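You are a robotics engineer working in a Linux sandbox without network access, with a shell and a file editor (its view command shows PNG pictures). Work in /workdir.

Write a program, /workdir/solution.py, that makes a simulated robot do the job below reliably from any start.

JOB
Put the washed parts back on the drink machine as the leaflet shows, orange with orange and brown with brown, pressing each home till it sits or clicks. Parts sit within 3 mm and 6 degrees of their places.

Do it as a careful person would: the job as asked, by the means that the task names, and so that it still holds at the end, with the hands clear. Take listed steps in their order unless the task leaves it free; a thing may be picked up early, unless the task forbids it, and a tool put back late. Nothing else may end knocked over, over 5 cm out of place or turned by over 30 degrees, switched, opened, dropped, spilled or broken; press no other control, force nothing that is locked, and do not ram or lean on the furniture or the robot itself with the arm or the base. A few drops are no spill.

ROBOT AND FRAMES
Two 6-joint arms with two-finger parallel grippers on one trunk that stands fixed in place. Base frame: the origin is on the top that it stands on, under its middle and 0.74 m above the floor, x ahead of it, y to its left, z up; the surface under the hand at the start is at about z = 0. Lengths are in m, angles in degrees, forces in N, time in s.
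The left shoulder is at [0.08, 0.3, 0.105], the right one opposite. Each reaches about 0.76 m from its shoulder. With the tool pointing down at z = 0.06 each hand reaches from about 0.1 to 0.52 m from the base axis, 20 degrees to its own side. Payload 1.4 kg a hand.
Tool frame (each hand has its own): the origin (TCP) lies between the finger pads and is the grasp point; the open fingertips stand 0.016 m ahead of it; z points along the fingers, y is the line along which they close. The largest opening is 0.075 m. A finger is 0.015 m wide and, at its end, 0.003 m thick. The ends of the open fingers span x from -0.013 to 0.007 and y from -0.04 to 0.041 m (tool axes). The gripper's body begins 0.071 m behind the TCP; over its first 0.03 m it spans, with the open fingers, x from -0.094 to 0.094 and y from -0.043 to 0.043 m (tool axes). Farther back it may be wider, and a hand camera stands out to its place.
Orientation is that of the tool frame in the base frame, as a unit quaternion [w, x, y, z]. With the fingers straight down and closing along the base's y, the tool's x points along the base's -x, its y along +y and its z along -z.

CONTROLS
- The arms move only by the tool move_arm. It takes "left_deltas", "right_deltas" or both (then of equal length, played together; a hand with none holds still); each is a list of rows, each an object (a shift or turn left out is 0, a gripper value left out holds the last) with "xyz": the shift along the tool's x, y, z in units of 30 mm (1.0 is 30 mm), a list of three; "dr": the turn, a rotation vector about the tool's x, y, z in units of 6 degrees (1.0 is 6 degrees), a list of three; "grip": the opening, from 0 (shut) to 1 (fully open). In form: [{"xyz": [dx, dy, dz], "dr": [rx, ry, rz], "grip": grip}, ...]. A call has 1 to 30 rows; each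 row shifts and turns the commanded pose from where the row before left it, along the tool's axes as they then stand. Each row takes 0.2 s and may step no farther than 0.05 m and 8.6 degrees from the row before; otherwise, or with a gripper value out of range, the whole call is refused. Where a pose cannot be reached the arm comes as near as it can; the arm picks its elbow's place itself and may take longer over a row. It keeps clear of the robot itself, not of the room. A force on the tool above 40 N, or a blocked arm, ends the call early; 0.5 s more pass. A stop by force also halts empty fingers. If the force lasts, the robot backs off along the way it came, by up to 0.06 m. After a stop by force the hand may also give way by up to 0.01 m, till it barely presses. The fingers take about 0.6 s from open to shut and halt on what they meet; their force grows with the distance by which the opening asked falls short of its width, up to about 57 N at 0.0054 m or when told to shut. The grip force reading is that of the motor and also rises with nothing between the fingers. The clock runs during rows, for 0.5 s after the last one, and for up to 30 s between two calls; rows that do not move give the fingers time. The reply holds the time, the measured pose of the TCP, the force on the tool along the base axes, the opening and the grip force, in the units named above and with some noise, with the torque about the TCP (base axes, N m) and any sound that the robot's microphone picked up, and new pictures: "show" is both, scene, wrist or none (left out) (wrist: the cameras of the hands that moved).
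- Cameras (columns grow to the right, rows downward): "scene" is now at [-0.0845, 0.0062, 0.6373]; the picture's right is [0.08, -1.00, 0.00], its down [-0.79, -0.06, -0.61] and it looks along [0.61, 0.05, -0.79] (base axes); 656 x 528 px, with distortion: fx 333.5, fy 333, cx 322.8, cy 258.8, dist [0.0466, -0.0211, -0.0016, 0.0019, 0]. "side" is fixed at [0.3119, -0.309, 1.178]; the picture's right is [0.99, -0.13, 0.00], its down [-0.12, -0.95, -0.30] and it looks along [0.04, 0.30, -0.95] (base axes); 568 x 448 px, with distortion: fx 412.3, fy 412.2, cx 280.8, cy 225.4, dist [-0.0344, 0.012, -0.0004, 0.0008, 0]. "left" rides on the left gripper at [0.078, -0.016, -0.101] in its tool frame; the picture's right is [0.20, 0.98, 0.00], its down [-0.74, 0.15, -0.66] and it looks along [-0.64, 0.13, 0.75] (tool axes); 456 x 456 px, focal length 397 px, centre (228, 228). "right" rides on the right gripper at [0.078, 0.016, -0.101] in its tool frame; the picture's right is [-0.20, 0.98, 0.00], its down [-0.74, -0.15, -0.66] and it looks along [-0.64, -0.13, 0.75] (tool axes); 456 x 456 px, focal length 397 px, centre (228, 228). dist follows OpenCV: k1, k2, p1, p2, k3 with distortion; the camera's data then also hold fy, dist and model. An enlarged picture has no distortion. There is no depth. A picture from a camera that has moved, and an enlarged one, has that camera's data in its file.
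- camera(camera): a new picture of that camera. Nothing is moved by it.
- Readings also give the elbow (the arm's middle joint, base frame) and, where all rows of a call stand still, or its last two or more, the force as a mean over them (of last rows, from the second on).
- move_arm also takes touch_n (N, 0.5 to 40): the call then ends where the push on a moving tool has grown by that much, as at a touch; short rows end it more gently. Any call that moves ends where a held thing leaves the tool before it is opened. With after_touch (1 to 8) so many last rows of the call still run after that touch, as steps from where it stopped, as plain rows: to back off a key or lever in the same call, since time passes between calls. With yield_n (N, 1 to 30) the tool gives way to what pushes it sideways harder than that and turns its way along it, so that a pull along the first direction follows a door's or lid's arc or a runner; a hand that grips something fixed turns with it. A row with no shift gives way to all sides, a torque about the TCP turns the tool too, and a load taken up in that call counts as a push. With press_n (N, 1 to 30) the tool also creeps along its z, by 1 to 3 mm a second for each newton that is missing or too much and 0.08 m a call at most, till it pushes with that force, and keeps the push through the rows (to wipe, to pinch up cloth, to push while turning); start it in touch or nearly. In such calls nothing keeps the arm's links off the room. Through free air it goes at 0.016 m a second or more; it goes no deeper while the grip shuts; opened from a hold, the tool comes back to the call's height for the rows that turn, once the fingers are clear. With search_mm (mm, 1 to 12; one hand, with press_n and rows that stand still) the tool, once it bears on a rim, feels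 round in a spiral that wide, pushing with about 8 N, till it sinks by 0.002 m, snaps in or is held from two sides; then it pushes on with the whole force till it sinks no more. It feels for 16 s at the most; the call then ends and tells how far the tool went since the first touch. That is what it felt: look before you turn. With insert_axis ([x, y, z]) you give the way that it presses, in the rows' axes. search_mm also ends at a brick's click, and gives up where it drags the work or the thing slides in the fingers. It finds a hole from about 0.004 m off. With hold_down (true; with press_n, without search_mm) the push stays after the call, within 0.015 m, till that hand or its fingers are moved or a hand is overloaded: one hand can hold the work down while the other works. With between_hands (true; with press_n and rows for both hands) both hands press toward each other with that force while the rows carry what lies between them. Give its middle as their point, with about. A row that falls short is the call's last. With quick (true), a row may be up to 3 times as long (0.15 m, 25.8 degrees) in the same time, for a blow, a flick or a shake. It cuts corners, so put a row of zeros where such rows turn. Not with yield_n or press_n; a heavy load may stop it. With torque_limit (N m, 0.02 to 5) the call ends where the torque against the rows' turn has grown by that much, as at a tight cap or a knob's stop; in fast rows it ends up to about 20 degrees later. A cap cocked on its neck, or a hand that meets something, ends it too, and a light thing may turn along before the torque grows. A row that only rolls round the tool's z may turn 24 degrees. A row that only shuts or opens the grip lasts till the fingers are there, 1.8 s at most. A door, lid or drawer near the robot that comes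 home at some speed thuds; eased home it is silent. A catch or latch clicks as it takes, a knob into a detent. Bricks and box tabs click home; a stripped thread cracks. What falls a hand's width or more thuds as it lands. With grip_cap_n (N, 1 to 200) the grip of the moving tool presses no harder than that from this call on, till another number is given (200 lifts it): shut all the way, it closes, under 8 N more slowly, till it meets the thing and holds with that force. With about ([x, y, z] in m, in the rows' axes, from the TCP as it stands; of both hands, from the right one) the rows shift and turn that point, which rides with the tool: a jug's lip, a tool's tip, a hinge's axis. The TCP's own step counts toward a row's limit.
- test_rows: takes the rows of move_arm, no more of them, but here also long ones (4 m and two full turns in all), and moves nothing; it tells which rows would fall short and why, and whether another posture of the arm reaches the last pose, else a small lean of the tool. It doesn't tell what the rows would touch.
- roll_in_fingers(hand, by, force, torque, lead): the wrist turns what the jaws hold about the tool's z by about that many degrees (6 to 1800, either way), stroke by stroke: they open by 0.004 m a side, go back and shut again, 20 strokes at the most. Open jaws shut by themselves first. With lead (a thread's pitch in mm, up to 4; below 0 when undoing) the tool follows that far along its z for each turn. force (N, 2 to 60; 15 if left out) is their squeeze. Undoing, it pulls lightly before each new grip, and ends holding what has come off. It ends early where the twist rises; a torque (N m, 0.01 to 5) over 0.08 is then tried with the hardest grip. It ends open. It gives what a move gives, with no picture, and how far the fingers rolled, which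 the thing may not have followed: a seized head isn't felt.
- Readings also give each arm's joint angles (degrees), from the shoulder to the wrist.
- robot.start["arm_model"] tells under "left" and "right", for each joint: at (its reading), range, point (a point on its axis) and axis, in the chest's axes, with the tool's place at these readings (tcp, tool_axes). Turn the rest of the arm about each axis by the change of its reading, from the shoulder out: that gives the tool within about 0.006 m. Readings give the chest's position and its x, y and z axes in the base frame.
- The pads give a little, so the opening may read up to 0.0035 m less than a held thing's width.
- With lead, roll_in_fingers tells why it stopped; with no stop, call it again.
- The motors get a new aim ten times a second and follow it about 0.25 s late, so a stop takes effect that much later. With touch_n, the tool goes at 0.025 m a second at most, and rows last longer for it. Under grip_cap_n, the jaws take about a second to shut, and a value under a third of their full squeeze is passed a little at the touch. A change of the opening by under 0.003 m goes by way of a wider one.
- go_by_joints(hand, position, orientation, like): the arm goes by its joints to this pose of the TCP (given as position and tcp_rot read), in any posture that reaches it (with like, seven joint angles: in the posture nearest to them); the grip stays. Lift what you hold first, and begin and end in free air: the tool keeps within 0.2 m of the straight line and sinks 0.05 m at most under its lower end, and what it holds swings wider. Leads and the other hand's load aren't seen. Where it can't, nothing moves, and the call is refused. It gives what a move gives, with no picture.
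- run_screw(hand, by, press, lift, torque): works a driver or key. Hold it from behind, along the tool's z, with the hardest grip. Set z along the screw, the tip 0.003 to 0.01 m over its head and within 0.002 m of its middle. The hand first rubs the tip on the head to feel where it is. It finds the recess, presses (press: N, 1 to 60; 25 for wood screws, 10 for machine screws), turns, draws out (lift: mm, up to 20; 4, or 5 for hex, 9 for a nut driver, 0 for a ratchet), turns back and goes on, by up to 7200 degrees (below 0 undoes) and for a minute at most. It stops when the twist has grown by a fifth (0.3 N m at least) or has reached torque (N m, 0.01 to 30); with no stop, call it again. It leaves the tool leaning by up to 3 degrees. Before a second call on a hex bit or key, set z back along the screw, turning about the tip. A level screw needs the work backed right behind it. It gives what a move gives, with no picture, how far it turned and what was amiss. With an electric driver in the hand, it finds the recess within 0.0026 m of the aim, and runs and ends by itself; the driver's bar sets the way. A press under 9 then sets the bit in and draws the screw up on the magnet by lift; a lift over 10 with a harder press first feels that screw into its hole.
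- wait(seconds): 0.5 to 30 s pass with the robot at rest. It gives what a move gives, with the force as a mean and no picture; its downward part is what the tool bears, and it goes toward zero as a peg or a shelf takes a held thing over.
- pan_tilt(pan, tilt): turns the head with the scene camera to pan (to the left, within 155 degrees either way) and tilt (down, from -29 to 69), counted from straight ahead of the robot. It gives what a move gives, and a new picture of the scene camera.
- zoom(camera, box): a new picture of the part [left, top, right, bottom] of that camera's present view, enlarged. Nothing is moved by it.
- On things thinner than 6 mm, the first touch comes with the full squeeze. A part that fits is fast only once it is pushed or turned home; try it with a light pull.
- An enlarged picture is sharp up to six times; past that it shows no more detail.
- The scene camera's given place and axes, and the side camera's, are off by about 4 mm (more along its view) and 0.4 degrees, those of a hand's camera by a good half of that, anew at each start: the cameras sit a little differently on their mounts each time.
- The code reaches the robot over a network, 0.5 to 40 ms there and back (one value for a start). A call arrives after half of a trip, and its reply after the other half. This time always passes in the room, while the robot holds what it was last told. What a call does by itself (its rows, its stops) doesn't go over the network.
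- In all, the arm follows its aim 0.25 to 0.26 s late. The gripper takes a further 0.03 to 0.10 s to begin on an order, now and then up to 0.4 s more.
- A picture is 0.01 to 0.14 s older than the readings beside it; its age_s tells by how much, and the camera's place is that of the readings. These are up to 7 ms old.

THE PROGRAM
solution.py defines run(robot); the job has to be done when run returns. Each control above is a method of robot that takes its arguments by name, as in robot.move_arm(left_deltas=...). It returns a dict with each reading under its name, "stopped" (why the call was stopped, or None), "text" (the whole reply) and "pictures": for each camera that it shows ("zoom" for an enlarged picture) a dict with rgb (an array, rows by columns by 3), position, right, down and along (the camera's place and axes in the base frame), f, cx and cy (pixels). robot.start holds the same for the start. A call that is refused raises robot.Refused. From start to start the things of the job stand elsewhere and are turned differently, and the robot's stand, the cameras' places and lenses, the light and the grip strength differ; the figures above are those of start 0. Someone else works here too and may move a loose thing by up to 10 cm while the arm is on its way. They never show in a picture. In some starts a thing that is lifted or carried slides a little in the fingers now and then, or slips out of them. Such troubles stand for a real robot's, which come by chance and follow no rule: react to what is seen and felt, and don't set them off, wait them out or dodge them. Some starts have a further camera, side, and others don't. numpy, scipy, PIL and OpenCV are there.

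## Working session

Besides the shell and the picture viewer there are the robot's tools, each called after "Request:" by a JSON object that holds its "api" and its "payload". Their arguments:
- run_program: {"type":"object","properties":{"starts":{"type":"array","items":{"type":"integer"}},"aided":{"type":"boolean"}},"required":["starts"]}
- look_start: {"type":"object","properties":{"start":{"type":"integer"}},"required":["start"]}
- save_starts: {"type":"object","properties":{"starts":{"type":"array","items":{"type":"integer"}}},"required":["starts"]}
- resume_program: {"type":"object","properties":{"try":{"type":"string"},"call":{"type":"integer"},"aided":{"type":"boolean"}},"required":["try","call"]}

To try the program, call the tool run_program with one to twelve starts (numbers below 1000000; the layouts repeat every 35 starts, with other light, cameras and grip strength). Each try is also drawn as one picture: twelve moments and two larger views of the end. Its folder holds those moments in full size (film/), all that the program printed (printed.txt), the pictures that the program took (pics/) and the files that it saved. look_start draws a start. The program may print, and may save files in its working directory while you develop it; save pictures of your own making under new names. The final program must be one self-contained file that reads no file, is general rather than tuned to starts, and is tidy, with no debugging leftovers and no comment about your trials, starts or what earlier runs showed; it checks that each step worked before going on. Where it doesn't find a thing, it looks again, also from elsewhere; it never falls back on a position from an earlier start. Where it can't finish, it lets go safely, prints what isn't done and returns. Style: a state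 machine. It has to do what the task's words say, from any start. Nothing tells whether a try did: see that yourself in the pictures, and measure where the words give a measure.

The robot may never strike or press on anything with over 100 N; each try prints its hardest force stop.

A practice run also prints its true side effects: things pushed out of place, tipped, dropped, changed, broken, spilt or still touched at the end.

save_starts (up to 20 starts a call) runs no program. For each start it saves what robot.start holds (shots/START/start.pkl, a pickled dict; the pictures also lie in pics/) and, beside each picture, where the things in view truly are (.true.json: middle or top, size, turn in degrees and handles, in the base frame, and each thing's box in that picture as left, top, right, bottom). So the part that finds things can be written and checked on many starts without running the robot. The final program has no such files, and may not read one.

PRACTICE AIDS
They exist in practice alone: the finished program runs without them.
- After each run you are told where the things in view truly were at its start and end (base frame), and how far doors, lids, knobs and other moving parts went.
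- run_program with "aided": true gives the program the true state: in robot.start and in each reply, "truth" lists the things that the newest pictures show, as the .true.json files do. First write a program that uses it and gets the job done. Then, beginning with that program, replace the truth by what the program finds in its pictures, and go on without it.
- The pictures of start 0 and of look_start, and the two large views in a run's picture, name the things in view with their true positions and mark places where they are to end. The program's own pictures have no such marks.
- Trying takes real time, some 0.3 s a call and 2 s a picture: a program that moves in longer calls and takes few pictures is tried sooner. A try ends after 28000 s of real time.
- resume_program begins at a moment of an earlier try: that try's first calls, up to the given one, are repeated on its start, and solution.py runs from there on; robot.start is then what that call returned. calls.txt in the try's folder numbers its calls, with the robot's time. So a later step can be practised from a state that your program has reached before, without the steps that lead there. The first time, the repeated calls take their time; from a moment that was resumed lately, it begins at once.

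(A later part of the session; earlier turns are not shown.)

```bash
cd /workdir && cat src/10_geometry.py src/20_solids.py src/30_shapes.py src/35_parts.py
```

```text
from dataclasses import dataclass
from itertools import product

import cv2
import numpy as np
from scipy.linalg import block_diag
from scipy.ndimage import maximum_filter
from scipy.sparse.csgraph import dijkstra
from scipy.spatial import ConvexHull
from scipy.spatial.transform import Rotation

MM = 0.001
DEG = np.pi / 180


# --------------------------------------------------------------------------
# Rigid motions
# --------------------------------------------------------------------------

def turn(vector):
    """Rotation matrix of a rotation vector."""
    return cv2.Rodrigues(np.asarray(vector, float).reshape(3, 1))[0]


def turn_vector(matrix):
    return Rotation.from_matrix(matrix).as_rotvec()


def pose(matrix=None, position=(0, 0, 0)):
    result = np.eye(4)
    if matrix is not None:
        result[:3, :3] = matrix
    result[:3, 3] = position
    return result


def shift(x=0.0, y=0.0, z=0.0):
    """A translation, given in mm."""
    return pose(None, np.array([x, y, z]) * MM)


def spin(x=0.0, y=0.0, z=0.0):
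    """A rotation, given as a vector in degrees."""
    return pose(turn(np.array([x, y, z]) * DEG))


def inverse(frame):
    return pose(frame[:3, :3].T, -frame[:3, :3].T @ frame[:3, 3])


def carry(frame, points):
    return np.asarray(points) @ frame[:3, :3].T + frame[:3, 3]


def carry_each(frames, points):
    return points @ np.swapaxes(frames[..., :3, :3], -1, -2) + frames[..., None, :3, 3]


def motion(twist):
    return pose(turn(twist[3:]), twist[:3])


def difference(a, b):
    """The shift and turn that take pose a to pose b, in a's axes."""
    between = inverse(a) @ b
    return np.r_[between[:3, 3], turn_vector(between[:3, :3])]


def blend(a, b, share):
    return a @ motion(difference(a, b) * share)


def heading(frame):
    return np.arctan2(frame[1, 0], frame[0, 0]) / DEG


def lean(frame):
    return np.arccos(np.clip(frame[2, 2], -1, 1)) / DEG


def unit(vectors):
    return vectors / np.maximum(np.linalg.norm(vectors, axis=-1, keepdims=True), 1e-12)


def spread(x, y, z, roll, pitch, yaw):
    """The covariance of a pose, from its standard deviations in mm and degrees."""
    return np.diag(np.array([x * MM, y * MM, z * MM, roll * DEG, pitch * DEG, yaw * DEG]) ** 2)


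def seen_from(frame, covariance):
    """The covariance of a pose, for another pose that is fixed to it."""
    back = inverse(frame)
    adjoint = block_diag(back[:3, :3], back[:3, :3])
    adjoint[:3, 3:] = np.cross(back[:3, 3], back[:3, :3].T).T
    return adjoint @ covariance @ adjoint.T


class Frame:
    """A pose relative to a parent frame."""

    def __init__(self, local=None, parent=None):
        self.local = np.eye(4) if local is None else local
        self.parent = parent

    @property
    def world(self):
        return self.local if self.parent is None else self.parent.world @ self.local

    def put(self, world):
        self.local = world if self.parent is None else inverse(self.parent.world) @ world

    def attach(self, parent):
        world = self.world
        self.parent = parent
        self.put(world)

    def rides_on(self, other):
        return self is other or (self.parent is not None and self.parent.rides_on(other))


# --------------------------------------------------------------------------
# Solids: what a ray meets, and where the edges run (measures in mm)
# --------------------------------------------------------------------------

EDGE_STEP = 1.237 * MM
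FAR = 9.0
UNKNOWN = (-1, -1, -1)
AXES = {"z": np.eye(3), "x": turn([0, 90 * DEG, 0]), "y": turn([-90 * DEG, 0, 0])}


def along_line(a, b):
    count = int(np.linalg.norm(b - a) / EDGE_STEP) + 1
    share = (np.arange(count)[:, None] + 0.5) / count
    return a + (b - a) * share, np.tile(unit(b - a), (count, 1))


class Block:
    """A convex piece; a plain one hides what is behind it but shows no edges."""

    def __init__(self, corners, colour, plain=False):
        self.corners = np.asarray(corners, float) * MM
        self.colour = colour
        hull = ConvexHull(self.corners)
        planes = hull.equations
        self.planes = planes[np.unique(planes.round(6), axis=0, return_index=True)[1]]
        creases = {tuple(sorted(set(hull.simplices[i]) & set(hull.simplices[j])))
                   for i, beside in enumerate(hull.neighbors) for j in beside
                   if planes[i, :3] @ planes[j, :3] < 0.97}
        self.lines = [] if plain else [along_line(*self.corners[list(ends)])
                                       for ends in sorted(creases)]


def box(xs, ys, zs, colour, plain=False):
    return Block([(x, y, z) for x in xs for y in ys for z in zs], colour, plain)


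class Turned:
    """A piece turned about an axis from a profile of (radius, height) points."""

    def __init__(self, profile, colour, at=(0, 0, 0), axis="z", plain=False):
        self.profile = np.asarray(profile, float) * MM
        self.colour = colour
        self.plain = plain
        self.place = pose(AXES[axis], np.asarray(at) * MM)
        radius, heights = self.profile[:, 0].max(), self.profile[:, 1]
        self.corners = carry(self.place, [(x, y, z) for x in (-radius, radius) for y in (-radius, radius)
                                          for z in (heights.min(), heights.max())])
        self.lines = [] if plain else [self.circle(r, h) for r, h in self.profile if r > 0]
        section = np.vstack([self.profile, self.profile * [-1, 1]])
        self.sides = ConvexHull([*section, *section - [0, 1e-5]]).equations

    def circle(self, radius, height):
        angle = np.linspace(0, 2 * np.pi, int(2 * np.pi * radius / EDGE_STEP) + 1, endpoint=False)
        cos, sin, zero = np.cos(angle), np.sin(angle), np.zeros_like(angle)
        return (carry(self.place, np.c_[radius * cos, radius * sin, zero + height]),
                np.c_[-sin, cos, zero] @ self.place[:3, :3].T)

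    def core(self):
        heights = self.profile[:, 1]
        return carry(self.place, np.linspace(heights.min(), heights.max(), 20)[:, None] * [0, 0, 1])

    def outline(self, eye):
        """The lines along which the sides turn away from the eye."""
        x, y, z = carry(inverse(self.place), eye)
        lines = []
        for (r0, h0), (r1, h1) in zip(self.profile, self.profile[1:]):
            if self.plain or h0 == h1:
                continue
            ratio = (r0 + (r1 - r0) * (z - h0) / (h1 - h0)) / np.hypot(x, y)
            for side in (-1, 1) if abs(ratio) < 1 else ():
                angle = np.arctan2(y, x) + side * np.arccos(ratio)
                ends = [(r * np.cos(angle), r * np.sin(angle), h) for r, h in ((r0, h0), (r1, h1))]
                lines.append(along_line(*carry(self.place, ends)))
        return lines

    def distance(self, points):
        """How far points lie outside, were the piece filled."""
        local = carry(inverse(self.place), points)
        return (np.c_[np.hypot(local[:, 0], local[:, 1]), local[:, 2], np.ones(len(local))] @ self.sides.T).max(1)

    def cast(self, eye, rays):
        origin, ways = carry(inverse(self.place), eye), rays @ self.place[:3, :3]
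        best, normal = np.full(len(rays), FAR), np.zeros((len(rays), 3))
        for (r0, h0), (r1, h1) in zip(self.profile, self.profile[1:]):
            if h0 == h1:
                roots = [(h0 - origin[2]) / ways[:, 2]]
            else:
                slope = (r1 - r0) / (h1 - h0)
                radius = r0 + slope * (origin[2] - h0)
                a = ways[:, 0] ** 2 + ways[:, 1] ** 2 - (slope * ways[:, 2]) ** 2
                b = ways[:, :2] @ origin[:2] - radius * slope * ways[:, 2]
                root = np.sqrt(b * b - a * (origin[:2] @ origin[:2] - radius ** 2))
                roots = [(-b - root) / a, (-b + root) / a]
            for depth in roots:
                point = origin + ways * depth[:, None]
                reach = np.hypot(point[:, 0], point[:, 1])
                within = (reach - r0) * (reach - r1) if h0 == h1 else (point[:, 2] - h0) * (point[:, 2] - h1)
                hit = (within <= 0) & (depth > 0) & (depth < best)
                best[hit] = depth[hit]
                normal[hit] = np.c_[point[hit, :2] / reach[hit, None] * (h1 - h0), np.full(hit.sum(), r0 - r1)]
        return best, unit(normal) @ self.place[:3, :3].T


class Shape:
    def __init__(self, *pieces):
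        self.blocks = [p for p in pieces if isinstance(p, Block)]
        self.turned = [p for p in pieces if isinstance(p, Turned)]
        self.lines = [line for p in pieces for line in p.lines]
        corners = np.vstack([p.corners for p in pieces])
        self.low, self.high = corners.min(0), corners.max(0)
        self.middle = (self.low + self.high) / 2
        if self.blocks:
            most = max(len(b.planes) for b in self.blocks)
            self.planes = np.array([np.resize(b.planes, (most, 4)) for b in self.blocks])
            self.colours = np.array([b.colour for b in self.blocks], float)

    def edges(self, eye):
        lines = self.lines + [line for p in self.turned for line in p.outline(eye)]
        if not lines:
            return np.zeros((0, 3)), np.zeros((0, 3))
        return np.vstack([line[0] for line in lines]), np.vstack([line[1] for line in lines])

    def distance(self, points):
        """How far points lie outside, or a little less."""
        gaps = [piece.distance(points) for piece in self.turned]
        if self.blocks:
            heights = np.c_[points, np.ones(len(points))] @ self.planes.reshape(-1, 4).T
            gaps.append(heights.reshape(len(points), *self.planes.shape[:2]).max(2).min(1))
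        return np.min(gaps, 0)

    def cast(self, eye, rays):
        """Which rays come near, and the depth, normal and colour of what each meets first."""
        ends = (np.array([self.low - MM, self.high + MM]) - eye)[:, None] / rays
        near = np.flatnonzero(ends.max(0).min(1) > np.maximum(ends.min(0).max(1), 0))
        rays = rays[near]
        depth, normal, colour = np.full(len(near), FAR), np.zeros((len(near), 3)), np.zeros((len(near), 3))
        if self.blocks and len(near):
            slope = (rays @ self.planes[..., :3].reshape(-1, 3).T).reshape(len(near), *self.planes.shape[:2])
            cross = -(self.planes[..., :3] @ eye + self.planes[..., 3]) / slope
            entry = np.where(slope < 0, cross, -FAR)
            enter = entry.max(2)
            enter[(enter > np.where(slope >= 0, cross, FAR).min(2)) | (enter <= 0)] = FAR
            rows, first = np.arange(len(near)), enter.argmin(1)
            depth, colour = enter[rows, first], self.colours[first]
            normal = self.planes[first, entry[rows, first].argmax(1), :3]
        for piece in self.turned if len(near) else ():
            other, facing = piece.cast(eye, rays)
            hit = other < depth
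            depth[hit], normal[hit], colour[hit] = other[hit], facing[hit], piece.colour
        return near, depth, normal, colour


class Body(Frame):
    def __init__(self, name, shape, local=None, parent=None):
        super().__init__(local, parent)
        self.name = name
        self.shape = shape

    @property
    def middle(self):
        return carry(self.world, self.shape.middle)


def trace(bodies, eye, rays):
    """Depth, normal and colour of the first surface along each ray."""
    depth = np.full(len(rays), FAR)
    normal = np.tile([0.0, 0.0, 1.0], (len(rays), 1))
    colour = np.full((len(rays), 3), -1.0)
    with np.errstate(divide="ignore", invalid="ignore"):
        for body in bodies:
            place = body.world
            near, other, facing, tint = body.shape.cast(carry(inverse(place), eye), rays @ place[:3, :3])
            hit = other < depth[near]
            index = near[hit]
            depth[index], normal[index], colour[index] = other[hit], facing[hit] @ place[:3, :3].T, tint[hit]
    return depth, normal * -np.sign((normal * rays).sum(1))[:, None], colour


# --------------------------------------------------------------------------
# The machine, its parts and the hand (mm; x away from the robot, z up)
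# --------------------------------------------------------------------------

DARK, BLACK, GREY = (66, 66, 72), (25, 25, 25), (48, 48, 46)
WHITE, STEEL, WOOD = (215, 218, 215), (125, 127, 138), (125, 100, 65)
GREEN, BLUE, SLATE, BEECH = (65, 155, 95), (60, 115, 185), (118, 135, 140), (200, 182, 130)
LEFT, RIGHT = 1, -1
SIDES = (LEFT, RIGHT)
NAMES = {LEFT: "left", RIGHT: "right"}
TINT = {LEFT: (235, 130, 35), RIGHT: (105, 58, 48)}


def both(half, middle=0.0):
    return middle - half, middle + half


def tray(xs, half, zs, wall, colour, y=0.0):
    """Four walls round a rectangle."""
    return [box((xs[0], xs[0] + wall), both(half, y), zs, colour),
            box((xs[1] - wall, xs[1]), both(half, y), zs, colour),
            *(box(xs, (y + s * half, y + s * (half - wall)), zs, colour) for s in SIDES)]


def machine_shape():
    pieces = [box((36.3, 169.5), both(109.9), (0, 171.9), DARK),
              box((-46, 36.3), both(109.9), (115, 124.6), DARK),
              box((-69, 36.3), both(109.9), (0, 7.8), DARK)]
    for s in SIDES:
        rail = [(-69, 109.9), (-69, 101.2), (-55.8, 96.1), (36.3, 96.1), (36.3, 109.9)]
        pieces += [Turned([(0, 124.65), (7.5, 124.65)], BLACK, (0, 50 * s, 0)),
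                   box((56.1, 146.4), both(22.1, 50 * s), (171, 172), TINT[s]),
                   *tray((42.2, 160.5), 32.3, (171.9, 178.3), 3.2, DARK, 50 * s),
                   box((-46, -30.5), (100.8 * s, 109.9 * s), (124.6, 160), DARK),
                   box((-46, -41.2), (94.3 * s, 100.8 * s), (124.6, 160), DARK),
                   box((-35.1, -30.5), (94.3 * s, 100.8 * s), (124.6, 160), DARK),
                   Block([(x, y * s, z) for x, y in rail for z in (7.8, 17.6)], DARK)]
    return Shape(*pieces)


def mat_shape(side):
    pieces = [box((-180, 190), (-133 * side, 156.4 * side), (0, 8), SLATE),
              box(both(13.3, -140), both(13.3, 57 * side), (8, 28.3), WOOD),
              box(both(15.3, -140), both(15.3, -10 * side), (8, 20), WOOD)]
    for x in (-40, 40):
        pieces.append(box(both(3.9, x), both(12.2, -73 * side), (8, 15), WOOD))
        pieces += [box(both(3.9, x), both(1.9, 10.3 * s - 73 * side), (15, 22.6), WOOD) for s in SIDES]
    if side == RIGHT:
        pieces += tray(both(106.7, 25), 8.9, (8, 23.5), 5.7, WOOD, 113)
    return Shape(*pieces)


def pan_shape(side):
    return Shape(box(both(47.5), both(95), (0, 3), STEEL), *tray(both(47.5), 95, (0, 17.4), 2.4, STEEL),
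                 *(box(both(45.1), (84.5 * s, 92.6 * s), (3, 10.2), STEEL) for s in SIDES))


def grille_shape(side):
    slots = [box(both(33.5), both(1.5, s * (15.1 + 11.3 * i)), (2, 3.05), UNKNOWN) for s in SIDES for i in range(7)]
    return Shape(box(both(43.6), both(91), (0, 3), STEEL), box(both(36), both(1.4), (3, 20.6), STEEL), *slots)


def nozzle_shape(side):
    return Shape(Turned([(0, 0), (5, 0), (7, 3), (7, 20.6), (13.3, 20.6), (13.3, 31.7), (9.2, 31.7), (9.2, 22.9),
                         (3.9, 22.9), (3.9, 1)], BLUE))


def funnel_shape(side):
    return Shape(Turned([(0, 0), (6.6, 0), (8.6, 3), (8.6, 9), (26.9, 22.7), (26.9, 36.8), (23.6, 36.8), (23.6, 22.6),
                         (5, 11), (5, 1)], WHITE))


def trap_shape(side):
    return Shape(Turned([(14.3, 0), (23, 0), (23, 5), (26.9, 5), (26.9, 14.6), (14.3, 14.6), (14.3, 0.01)], GREEN))


def canister_shape(side):
    spout, wide = (-70, -40.2), both(17.4)
    pieces = [*tray((-40.2, 69.6), 28, (0, 80), 2.9, WHITE), box((-39, 68.5), both(27), (1, 30), WHITE, plain=True),
              box(spout, wide, (9, 15), WHITE), box((-70, -60.9), wide, (31.8, 45), WHITE),
              box((-49.4, -40.2), wide, (31.8, 45), WHITE), box((-40.3, -39), both(22), (55.3, 74.1), TINT[side])]
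    for s in SIDES:
        pieces += [box(spout, (8.5 * s, 17.4 * s), (15, 31.8), WHITE),
                   box((-60.9, -49.4), (6.7 * s, 17.4 * s), (31.8, 45), WHITE),
                   box((-25.4, 55), (27 * s, 28.1 * s), (40, 68.2), TINT[side])]
    return Shape(*pieces)


def auger_shape(side):
    return Shape(Turned([(0, -75.3), (7.4, -75.3), (7.4, -54), (0, -54)], BLACK, axis="x"),
                 Turned([(7, -54), (7, 65)], UNKNOWN, axis="x", plain=True),
                 Turned([(6.9, 65), (2.5, 75.7), (0, 75.7)], DARK, axis="x"))


def chute_shape(side):
    tint = TINT[side]
    return Shape(box((-24.9, 24.8), both(20.4), (38.5, 42.7), tint), box((-24.9, -22.4), both(20.4), (0, 38.5), tint),
                 *(box((-24.9, 10.7), (17.9 * s, 20.4 * s), (0, 38.5), tint) for s in SIDES))


def lid_shape(side):
    tint = TINT[side]
    return Shape(box(both(55.9), both(28.7), (5, 8.2), tint), box(both(23.8), both(6.9), (8.2, 19.5), tint),
                 box(both(51.5), both(24.5), (0, 5), tint))


def panel_shape(side):
    discs = [Turned([(0, -2.7), (11, -2.7)], TINT[s], (-50 * s, 0, 35), "y") for s in SIDES]
    return Shape(box(both(100), both(2.5), (0, 54.8), WHITE), *discs)


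def finger_shape(s):
    def section(z, xs, ys):
        return [(x, s * y, z) for x in xs for y in ys]

    tip, knee = section(16, (-7.2, 5.2), (0, 2.2)), section(-13.1, (-30, 6.1), (0.3, 6.8))
    root = section(-56.6, (-67.3, 6.8), (2.7, 24.6))
    foot = section(-56, (-72, 9), (1, 25)) + section(-72, (-88, 9), (1, 25))
    return Shape(Block(tip + knee, GREY), Block(knee + root, GREY), Block(foot, UNKNOWN, plain=True))


def palm_shape():
    return Shape(box((-94, 8), both(44), (-97, -71), UNKNOWN, plain=True), post(32, (-200, -97), (-44, 0, 0)))


def post(radius, heights, at=(0, 0, 0)):
    low, high = heights
    return Turned([(0, low), (radius, low), (radius, high), (0, high)], UNKNOWN, at, plain=True)


def trunk_shape():
    """The robot's mast and the feet of its arms."""
    return Shape(post(52, (0, 50)), post(30, (50, 500), (-15, 0, 0)), *(post(45, (0, 140), (60, 300 * s, 0)) for s in SIDES))


def table_shape():
    return Shape(box((-360, 570), (-1200, 455), (-20, 0), BEECH, plain=True))


def keep_out_shape():
    """The room behind and beside the mats, where other things stand."""
    return Shape(box((362, 600), both(280), (0, 140), UNKNOWN, plain=True),
                 box((390, 600), both(280), (0, 600), UNKNOWN, plain=True),
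                 box((10, 200), (-800, -480), (0, 70), UNKNOWN, plain=True))




# --------------------------------------------------------------------------
# The parts: where each lies, where it belongs, and how it is held
# --------------------------------------------------------------------------

PAD = shift(-3, 0, 7)
TIPS = np.array([(6, 0, 16), (-8, 0, 16), (-31, 0, -13)]) * MM


def holds(xs, lows, pitches, ys=(0,), yaws=(0,), rolls=(0,)):
    """Poses of the hand on a part: the pads at x and y, the fingertips as low as given, the hand leaning."""
    result = []
    for x, y, low, yaw, pitch, roll in product(xs, ys, lows, yaws, pitches, rolls):
        hand = spin(z=yaw) @ spin(y=180 - pitch)
        hand[:3, 3] = np.array([x, y, low]) * MM - [*carry(hand, PAD[:3, 3])[:2], carry(hand, TIPS)[:, 2].min()]
        result.append(spin(x=roll) @ hand)
    return np.array(result)


@dataclass
class Kind:
    name: str
    shape: object           # builds the shape for a side
    sides: tuple            # the mats that have one
    stand: tuple            # its usual place on the left mat; the right one is a mirror image
    home: tuple             # its place on the machine, likewise
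    depth: float            # how far it goes in after first touching
    width: float            # between the fingers
    holds: np.ndarray
    turns: int = 1          # how many turns about the upright look alike
    way: tuple = (0, 0, -1)
    home_yaw: float = 0.0


ROUND = 24
KINDS = [
    Kind("pan", pan_shape, (LEFT,), (140, -8, 8), (-11.2, 0, 8), 105, 2.4,
         holds([-46.3], [4.5], range(0, 31, 10), range(-60, 61, 20), (90, -90)), 2, (1, 0, 0)),
    Kind("grille", grille_shape, (RIGHT,), (140, 22, 8), (-11.2, 0, 18.2), 8, 2.8,
         holds((-28, -14, 0), [6], range(0, 56, 5)), 2),
    Kind("nozzle", nozzle_shape, SIDES, (-140, 57, 9), (0, 50, 104), 20.6, 26.6,
         holds([0], [22.5], range(0, 46, 5)), ROUND),
    Kind("funnel", funnel_shape, SIDES, (-140, -10, 9), (0, 50, 127), 9, 53.8,
         holds([0], [22], range(0, 46, 5)), ROUND),
    Kind("trap", trap_shape, SIDES, (-135, -93, 8), (0, 50, 159), 5, 53.8,
         holds([0], [6], range(0, 46, 5)), ROUND),
    Kind("canister", canister_shape, SIDES, (0, 0, 8), (87, 50, 172), 6.3, 56,
         holds([10], (45, 58), range(10, 61, 5))),
    Kind("auger", auger_shape, SIDES, (0, -73, 23), (78, 50, 195.3), 137, 14,
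         holds((-20, -5, 10), [-5], range(10, 51, 10), rolls=(-15, 0, 15)), 1, (1, 0, 0)),
    Kind("chute", chute_shape, SIDES, (-138, 130, 8), (21.5, 50, 178.4), 38.5, 40.8,
         holds((-15, -7), (10, 22), range(0, 61, 5))),
    Kind("lid", lid_shape, SIDES, (5, 97, 8), (101.7, 50, 247), 5, 13.8,
         holds((-14, 0), [10], range(10, 66, 5)), 2),
    Kind("panel", panel_shape, (RIGHT,), (25, -113, 8), (-38.2, 0, 124.6), 35.4, 5,
         holds(range(-75, 76, 25), (20, 35), range(-40, 41, 5)), 1, home_yaw=-90),
]


class Part(Body):
    def __init__(self, kind, side, mat):
        mirror = np.array([1, side, 1])
        super().__init__(kind.name, kind.shape(side), shift(*kind.stand * mirror), mat)
        self.kind, self.side = kind, side
        self.doubt, self.taken = spread(2, 2, 0.05, 0.02, 0.02, 3), None
        self.home = shift(*kind.home * mirror) @ spin(z=kind.home_yaw)
        self.title = f"{NAMES[side]} {kind.name}" if len(kind.sides) > 1 else kind.name
```

```bash
cd /workdir && cat src/40_vision.py src/50_kinematics.py
```

```text
# --------------------------------------------------------------------------
# Vision: fitting the edges of the shapes to those in the pictures
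# --------------------------------------------------------------------------

def camera_pose(picture):
    axes = np.array([picture["right"], picture["down"], picture["along"]], float).T
    return pose(Rotation.from_matrix(axes).as_matrix(), picture["position"])


class View(Frame):
    """A picture freed of distortion, taken by a camera that rides on a frame."""

    def __init__(self, picture, parent, local=None):
        super().__init__(local, parent)
        self.focal = np.array([picture["f"], picture.get("fy", picture["f"])], float)
        self.centre = np.array([picture["cx"], picture["cy"]], float)
        self.rgb = np.asarray(picture["rgb"], np.float32)
        self.size = np.array(self.rgb.shape[1::-1])
        if "dist" in picture:
            lens = np.diag([*self.focal, 1.0])
            lens[:2, 2] = self.centre
            maps = cv2.initUndistortRectifyMap(lens, np.asarray(picture["dist"], float), None, lens,
                                               tuple(map(int, self.size)), cv2.CV_32FC1)
            self.rgb = cv2.remap(self.rgb, *maps, cv2.INTER_LINEAR, borderMode=cv2.BORDER_REPLICATE)
        self.slopes = {}

    def pixels(self, local):
        return local[..., :2] / np.maximum(local[..., 2:], 1e-3) * self.focal + self.centre - 0.5

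    def project(self, points):
        return self.pixels(carry(inverse(self.world), points))

    def rays(self, pixels):
        flat = (pixels + 0.5 - self.centre) / self.focal
        return unit(np.c_[flat, np.ones(len(flat))]) @ self.world[:3, :3].T

    def shows(self, pixels, border=3):
        return ((pixels >= border) & (pixels <= self.size - 1 - border)).all(-1)

    def slope(self, blur):
        """Colour gradients across and down the picture, relative to the brightness there."""
        if blur not in self.slopes:
            smooth = cv2.GaussianBlur(self.rgb, (0, 0), blur)
            level = cv2.GaussianBlur(self.rgb.mean(2), (0, 0), 2 * blur + 3)[..., None] + 25
            parts = [cv2.Sobel(smooth, cv2.CV_32F, dx, 1 - dx) for dx in (1, 0)]
            self.slopes[blur] = np.dstack(parts) * np.float32(np.hypot(blur, 1.0) * 2.5 / 8) / level
        return self.slopes[blur]


class Edges:
    """Points on the edges of a body that a view should show, and the colour step at each."""

    def __init__(self, view, body, scene, gap=5.0):
        self.view, self.body = view, body
        to_view = inverse(view.world) @ body.world
        points, ways = body.shape.edges(inverse(to_view)[:3, 3])
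        local = carry(to_view, points)
        pixels = view.pixels(local)
        step = view.pixels(carry(to_view, points + ways * EDGE_STEP)) - pixels
        length = np.minimum(np.linalg.norm(step, axis=1), gap)
        due = np.diff(np.floor(np.cumsum(length) / gap), prepend=0) > 0
        index = np.flatnonzero(due & view.shows(pixels) & (local[:, 2] > 0.03))
        across = unit(step[index])[:, ::-1] * [1, -1]
        eye = view.world[:3, 3]
        sides = np.vstack([pixels[index] + across * offset for offset in (0, -0.9, 0.9)])
        depth, normal, colour = (a.reshape(3, len(index), *a.shape[1:])
                                 for a in trace(scene, eye, view.rays(sides)))
        distance = np.linalg.norm(local[index], axis=1)
        clear = (depth[0] > distance - 0.7 * MM) & (depth[1:].min(0) > distance - 6 * MM)
        real = ((abs(depth[1] - depth[2]) > 3 * MM) | ((normal[1] * normal[2]).sum(1) < 0.85)
                | (colour[1] != colour[2]).any(1))
        tone = colour * (0.62 + 0.38 * np.clip(normal[..., 2:], -0.3, 1))
        rise = (tone[2] - tone[1]) / ((tone[2] + tone[1]).mean(1, keepdims=True) / 2 + 25)
        known = (colour[1:, :, 0] >= 0).all(0)
        signed = known & (np.linalg.norm(rise, axis=1) > 0.3)
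        keep = clear & real
        self.index = index[keep]
        self.points, self.across, self.signed = points[self.index], across[keep], signed[keep]
        tint = unit(np.where(signed[:, None], rise, 1.0))[keep]
        along = self.across[:, ::-1] * [-1, 1]
        self.probes = np.stack([(way[:, :, None] * tint[:, None]).reshape(-1, 6)
                                for way in (self.across, along)], -1).astype(np.float32)
        self.metres = distance[keep] / view.focal[0]

    def __len__(self):
        return len(self.points)

    def local(self):
        return carry(inverse(self.view.world) @ self.body.world, self.points)

    def contrast(self, slopes):
        """How well gradients (points by trials by 6) agree with the expected edges."""
        both = slopes @ self.probes
        rise = both[..., 0]
        rise = np.maximum(rise, -rise * np.where(self.signed, 0.2, 1.0).astype(np.float32)[:, None])
        return np.maximum(rise - 0.7 * abs(both[..., 1]), 0)

    def match(self, reach):
        """The likeliest edge within reach of each point: its pixel and its strength."""
        blur = 1.0 if reach < 6 else 1.6
        offsets = np.arange(-np.ceil(reach) - 1, np.ceil(reach) + 1.1, 0.5 if reach < 6 else 1.0)
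        pixels = self.view.pixels(self.local())
        grid = (pixels[:, None] + offsets[:, None] * self.across[:, None]).astype(np.float32)
        slopes = self.view.slope(blur)
        rise = self.contrast(np.dstack([cv2.remap(slopes[..., k:k + 3], grid, None, cv2.INTER_LINEAR)
                                        for k in (0, 3)]))
        before, middle, after = rise[:, :-2], rise[:, 1:-1], rise[:, 2:]
        merit = strength(middle) * ((middle >= before) & (middle > after))
        best = (merit * np.exp(-(offsets[1:-1] / reach) ** 2 * 1.5)).argmax(1)
        rows = np.arange(len(self))
        before, middle, after = before[rows, best], middle[rows, best], after[rows, best]
        fine = np.clip((before - after) / (2 * np.minimum(before + after - 2 * middle, -1e-6)), -0.5, 0.5)
        offset = offsets[1:-1][best] + fine * (offsets[1] - offsets[0])
        return pixels + offset[:, None] * self.across, merit[rows, best]

    def misses(self, targets):
        return ((targets - self.view.pixels(self.local())) * self.across).sum(1)

    def jacobian(self, frame):
        """How each point moves across its edge as a frame moves along its own axes."""
        sign = self.body.rides_on(frame) - self.view.rides_on(frame)
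        if not sign:
            return np.zeros((len(self), 6))
        local = self.local()
        scaled = self.across * self.view.focal / local[:, 2:]
        push = np.c_[scaled, -(scaled * local[:, :2]).sum(1) / local[:, 2]]
        to_frame = inverse(frame.world) @ self.view.world
        push = push @ to_frame[:3, :3].T
        return sign * np.c_[push, np.cross(carry(to_frame, local), push)]

    def agreement(self):
        """Per point, from 0 to 1: is there an edge just where it is expected?"""
        targets, merit = self.match(2.5)
        return merit * np.exp(-0.5 * (self.misses(targets) / np.hypot(0.9, 0.4 * MM / self.metres)) ** 2)


def strength(rise):
    return rise * rise / (rise * rise + 0.01)


def edge_sets(views, bodies, scene, gap=5.0):
    sets = [Edges(view, body, scene, gap) for view in views for body in bodies]
    return [edges for edges in sets if len(edges) > 2]


def agreement(sets):
    return float(np.concatenate([edges.agreement() for edges in sets]).mean()) if sets else 0.0


def refine(sets, priors, reaches):
    """Move the frames in priors {frame: (expected pose, covariance)} till the edges lie on the pictures' own.

    Returns the covariance that remains for each frame."""
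    frames = list(priors)
    stiffness = np.linalg.inv(block_diag(*(priors[frame][1] for frame in frames)))
    for reach in reaches:
        matches = [edges.match(reach) for edges in sets]
        for _ in range(2):
            normal = stiffness.copy()
            pull = stiffness @ np.concatenate([difference(frame.local, priors[frame][0]) for frame in frames])
            for edges, (targets, merit) in zip(sets, matches):
                miss = edges.misses(targets)
                noise = np.hypot(0.6, 0.25 * MM / edges.metres)
                weight = merit / (1 + (miss / np.maximum(noise, reach / 3)) ** 2) ** 2 / noise ** 2 / 3
                jacobian = np.hstack([edges.jacobian(frame) for frame in frames])
                normal += jacobian.T @ (jacobian * weight[:, None])
                pull += jacobian.T @ (weight * miss)
            for frame, step in zip(frames, np.linalg.solve(normal, pull).reshape(-1, 6)):
                frame.local = frame.local @ motion(step)
    left = np.linalg.inv(normal)
    return {frame: left[6 * i:6 * i + 6, 6 * i:6 * i + 6] for i, frame in enumerate(frames)}


def lattice(x=None, y=None, z=None, roll=None, pitch=None, yaw=None):
    """All motions on a grid: a (limit, step) for each shift (mm) and turn (degrees) that varies."""
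    axes = [np.arange(-int(r[0] / r[1]), int(r[0] / r[1]) + 1) * r[1] if r else [0.0]
            for r in (x, y, z, roll, pitch, yaw)]
    twists = np.stack(np.meshgrid(*axes, indexing="ij"), -1)
    moves = np.tile(np.eye(4), (*twists.shape[:-1], 1, 1))
    turned = Rotation.from_rotvec(twists[..., 3:].reshape(-1, 3) * DEG).as_matrix()
    moves[..., :3, :3] = turned.reshape(*twists.shape[:-1], 3, 3)
    moves[..., :3, 3] = twists[..., :3] * MM
    return moves


def sweep(sets, frame, grid, blur):
    """The motions of a frame, out of a grid, that meet more edges than their neighbours; the best first."""
    trials = grid.reshape(-1, 4, 4)
    total = np.zeros(len(trials))
    for edges in sets:
        view = edges.view
        if edges.body.rides_on(frame) == view.rides_on(frame):
            continue
        moves = trials if edges.body.rides_on(frame) else np.linalg.inv(trials)
        moves = (inverse(view.world) @ frame.world @ moves @ inverse(frame.world) @ edges.body.world)
        points = np.c_[edges.points, np.ones(len(edges))].astype(np.float32)
        slopes = view.slope(blur).reshape(-1, 6)
        for first in range(0, len(trials), 1000):
            some = moves[first:first + 1000, :3].astype(np.float32)
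            pixels = view.pixels((points @ some.reshape(-1, 4).T).reshape(len(edges), -1, 3))
            cells = np.clip(pixels + 0.5, 0, view.size - 1).astype(np.int32)
            merit = strength(edges.contrast(slopes[cells[..., 1] * view.size[0] + cells[..., 0]]) / 2)
            total[first:first + 1000] += np.where(view.shows(pixels, 0), merit, 0.15).sum(0)
    peaks = np.flatnonzero(total == maximum_filter(total.reshape(grid.shape[:-2]), 3).ravel())
    return trials[peaks[np.argsort(-total[peaks])]]


def settle_on(views, bodies, scene, priors, frame, moves, gap=7.0):
    """Refine from each of some motions of a frame, and keep the outcome that agrees best."""
    before = {each: each.local for each in priors}
    outcomes = []
    for move in moves:
        for each in priors:
            each.local = before[each] @ move if each is frame else before[each]
        sets = edge_sets(views, bodies, scene, gap)
        refine(sets, priors, (9, 7, 5, 3))
        outcomes.append((agreement(sets), {each: each.local for each in priors}))
    score, best = max(outcomes, key=lambda outcome: outcome[0])
    for each in priors:
        each.local = best[each]
    return score
# --------------------------------------------------------------------------
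# Kinematics of an arm, and the room that it takes
# --------------------------------------------------------------------------

UPPER_ARM, FOREARM, FOREARM_DROP, WRIST = 264.0, 245.0, 60.0, 74.1
TOOL = shift(44.0, 0, 166.3)
JOINTS = [0, 1, 3, 4, 5, 6]


def turns(axis, angles):
    """Poses that turn about one axis (0, 1 or 2) by each of the angles."""
    result = np.tile(np.eye(4), (*np.shape(angles), 1, 1))
    i, j = (axis + 1) % 3, (axis + 2) % 3
    result[..., i, i] = result[..., j, j] = np.cos(angles)
    result[..., j, i], result[..., i, j] = np.sin(angles), -np.sin(angles)
    return result


class Chain:
    """Joint angles (rad) to poses and back, for one set or many at a time."""

    def __init__(self, start, name, side):
        model = start["arm_model"][name]
        points = np.array(model["point"]) + start["chest position"]
        self.side = side
        self.base = pose(None, [*points[0, :2], points[1, 2]])
        self.shoulder = np.linalg.norm(points[1, :2] - points[0, :2])
        self.limits = np.array(model["range"])[JOINTS].T * DEG

    def links(self, q):
        """The frames just past each joint, and the tool's."""
        q = np.moveaxis(q, -1, 0)
        frames = [self.base @ turns(2, -self.side * q[0])]
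        for offset, axis, angle in ((shift(self.shoulder / MM), 1, q[1]), (shift(z=UPPER_ARM), 1, q[2]),
                                    (shift(-FOREARM_DROP, 0, FOREARM), 1, q[3]),
                                    (shift(z=WRIST), 0, self.side * (np.pi / 2 - q[4])),
                                    (np.eye(4), 2, -self.side * q[5])):
            frames.append(frames[-1] @ offset @ turns(axis, angle))
        return frames + [frames[-1] @ TOOL]

    def tool(self, q):
        return self.links(q)[-1]

    def jacobian(self, q):
        """The tool's motion, in its own axes, for each joint's."""
        tool = self.tool(q)
        return np.array([difference(tool, other) for other in self.tool(q + 1e-5 * np.eye(6))]).T / 1e-5

    def joints(self, tool):
        """The angles for a pose of the tool; not a number where it is too far."""
        wrist = inverse(self.base) @ tool @ inverse(TOOL)
        azimuth = np.arctan2(wrist[..., 1, 3], wrist[..., 0, 3])
        wrist = turns(2, -azimuth) @ wrist
        pitch = np.arctan2(wrist[..., 0, 2], wrist[..., 2, 2]) % (2 * np.pi)
        out = (wrist[..., 0, 3] - self.shoulder) / MM - WRIST * np.sin(pitch)
        up = wrist[..., 2, 3] / MM - WRIST * np.cos(pitch)
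        lower = np.hypot(FOREARM, FOREARM_DROP)
        with np.errstate(invalid="ignore"):
            bend = np.arccos((out ** 2 + up ** 2 - UPPER_ARM ** 2 - lower ** 2) / (2 * UPPER_ARM * lower))
        shoulder = np.arctan2(out, up) - np.arctan2(lower * np.sin(bend), UPPER_ARM + lower * np.cos(bend))
        elbow = bend + np.arctan2(FOREARM_DROP, FOREARM)
        return np.stack([-self.side * azimuth, shoulder, elbow, pitch - shoulder - elbow,
                         np.pi / 2 + self.side * np.arcsin(np.clip(wrist[..., 1, 2], -1, 1)),
                         -self.side * np.arctan2(wrist[..., 1, 0], wrist[..., 1, 1])], -1)

    def leeway(self, q):
        """Degrees left before a joint's end, the stretched elbow or the wrist's dead point."""
        low, high = self.limits + np.array([[0, 0, 30, 0, 15, 0], [0, 0, -15, 0, -15, 0]]) * DEG
        return np.nan_to_num(np.minimum(q - low, high - q).min(-1) / DEG, nan=-90.0)


def beads(a, b, count):
    """Spheres (x, y, z, radius) in a row, from mm to m."""
    return np.linspace(a, b, count) * MM


def finger_beads(s, opening):
    rows = []
    for x, y, count in (((-12, -31, -68), (0, 0.3, 2.7), 5), ((-12, -31, -68), (3, 7, 25), 6),
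                        ((6, 6, 7), (0, 0.3, 2.7), 5), ((6, 6, 7), (3, 7, 25), 6), ((-3, -12, -30), (3, 7, 25), 4)):
        path = np.c_[x, y, (16, -13, -57), np.zeros(3)]
        rows += [beads(path[0], path[1], count), beads(path[1], path[2], count + 1)[1:]]
    rows += [beads((-82, y, -65, 7), (1, y, -65, 7), 7) for y in (6, 19)]
    return (np.vstack(rows) + [0, opening / 2, 0, 0]) * [1, s, 1, 1]


def hand_beads(mount, opening):
    camera = (*carry(mount, [0, 0, -11 * MM]) / MM, 19)
    palm = [(-82, -32), (-82, 32), (-4, 32), (-4, -32)]
    return np.vstack([*(finger_beads(s, opening) for s in SIDES),
                      *(beads((*a, -84, 13), (*b, -84, 13), 6)[1:] for a, b in zip(palm, palm[1:] + palm[:1])),
                      beads((-44, 0, -110, 30), (-44, 0, -180, 30), 4), beads((-80, 0, -108, 20), camera, 2),
                      beads((-15, 0, -128, 7), (*camera[:3], 7), 9)])


LINK_BEADS = {1: beads((0, 0, 0, 45), (0, 0, UPPER_ARM, 42), 8),
              2: np.vstack([beads((-45, 0, 40, 42), (-FOREARM_DROP, 0, FOREARM, 40), 7)]),
              3: np.vstack([beads((-55, 0, 0, 40), (-55, 0, WRIST, 42), 3)])}


def place_beads(frames, spheres):
    centres = carry_each(frames, spheres[:, :3])
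    return np.concatenate([centres, np.broadcast_to(spheres[:, 3:], (*centres.shape[:-1], 1))], -1)


def clearance(spheres, bodies, enough=40 * MM):
    """The least gap (m) between each set of spheres and the bodies, up to what is enough."""
    flat = spheres.reshape(-1, 4)
    gaps = np.full(len(flat), enough)
    for body in bodies:
        local, shape = carry(inverse(body.world), flat[:, :3]), body.shape
        near = np.flatnonzero(np.maximum(shape.low - local, local - shape.high).max(1) - flat[:, 3] < gaps)
        if len(near):
            gaps[near] = np.minimum(gaps[near], shape.distance(local[near]) - flat[near, 3])
    return gaps.reshape(spheres.shape[:-1]).min(-1)
```

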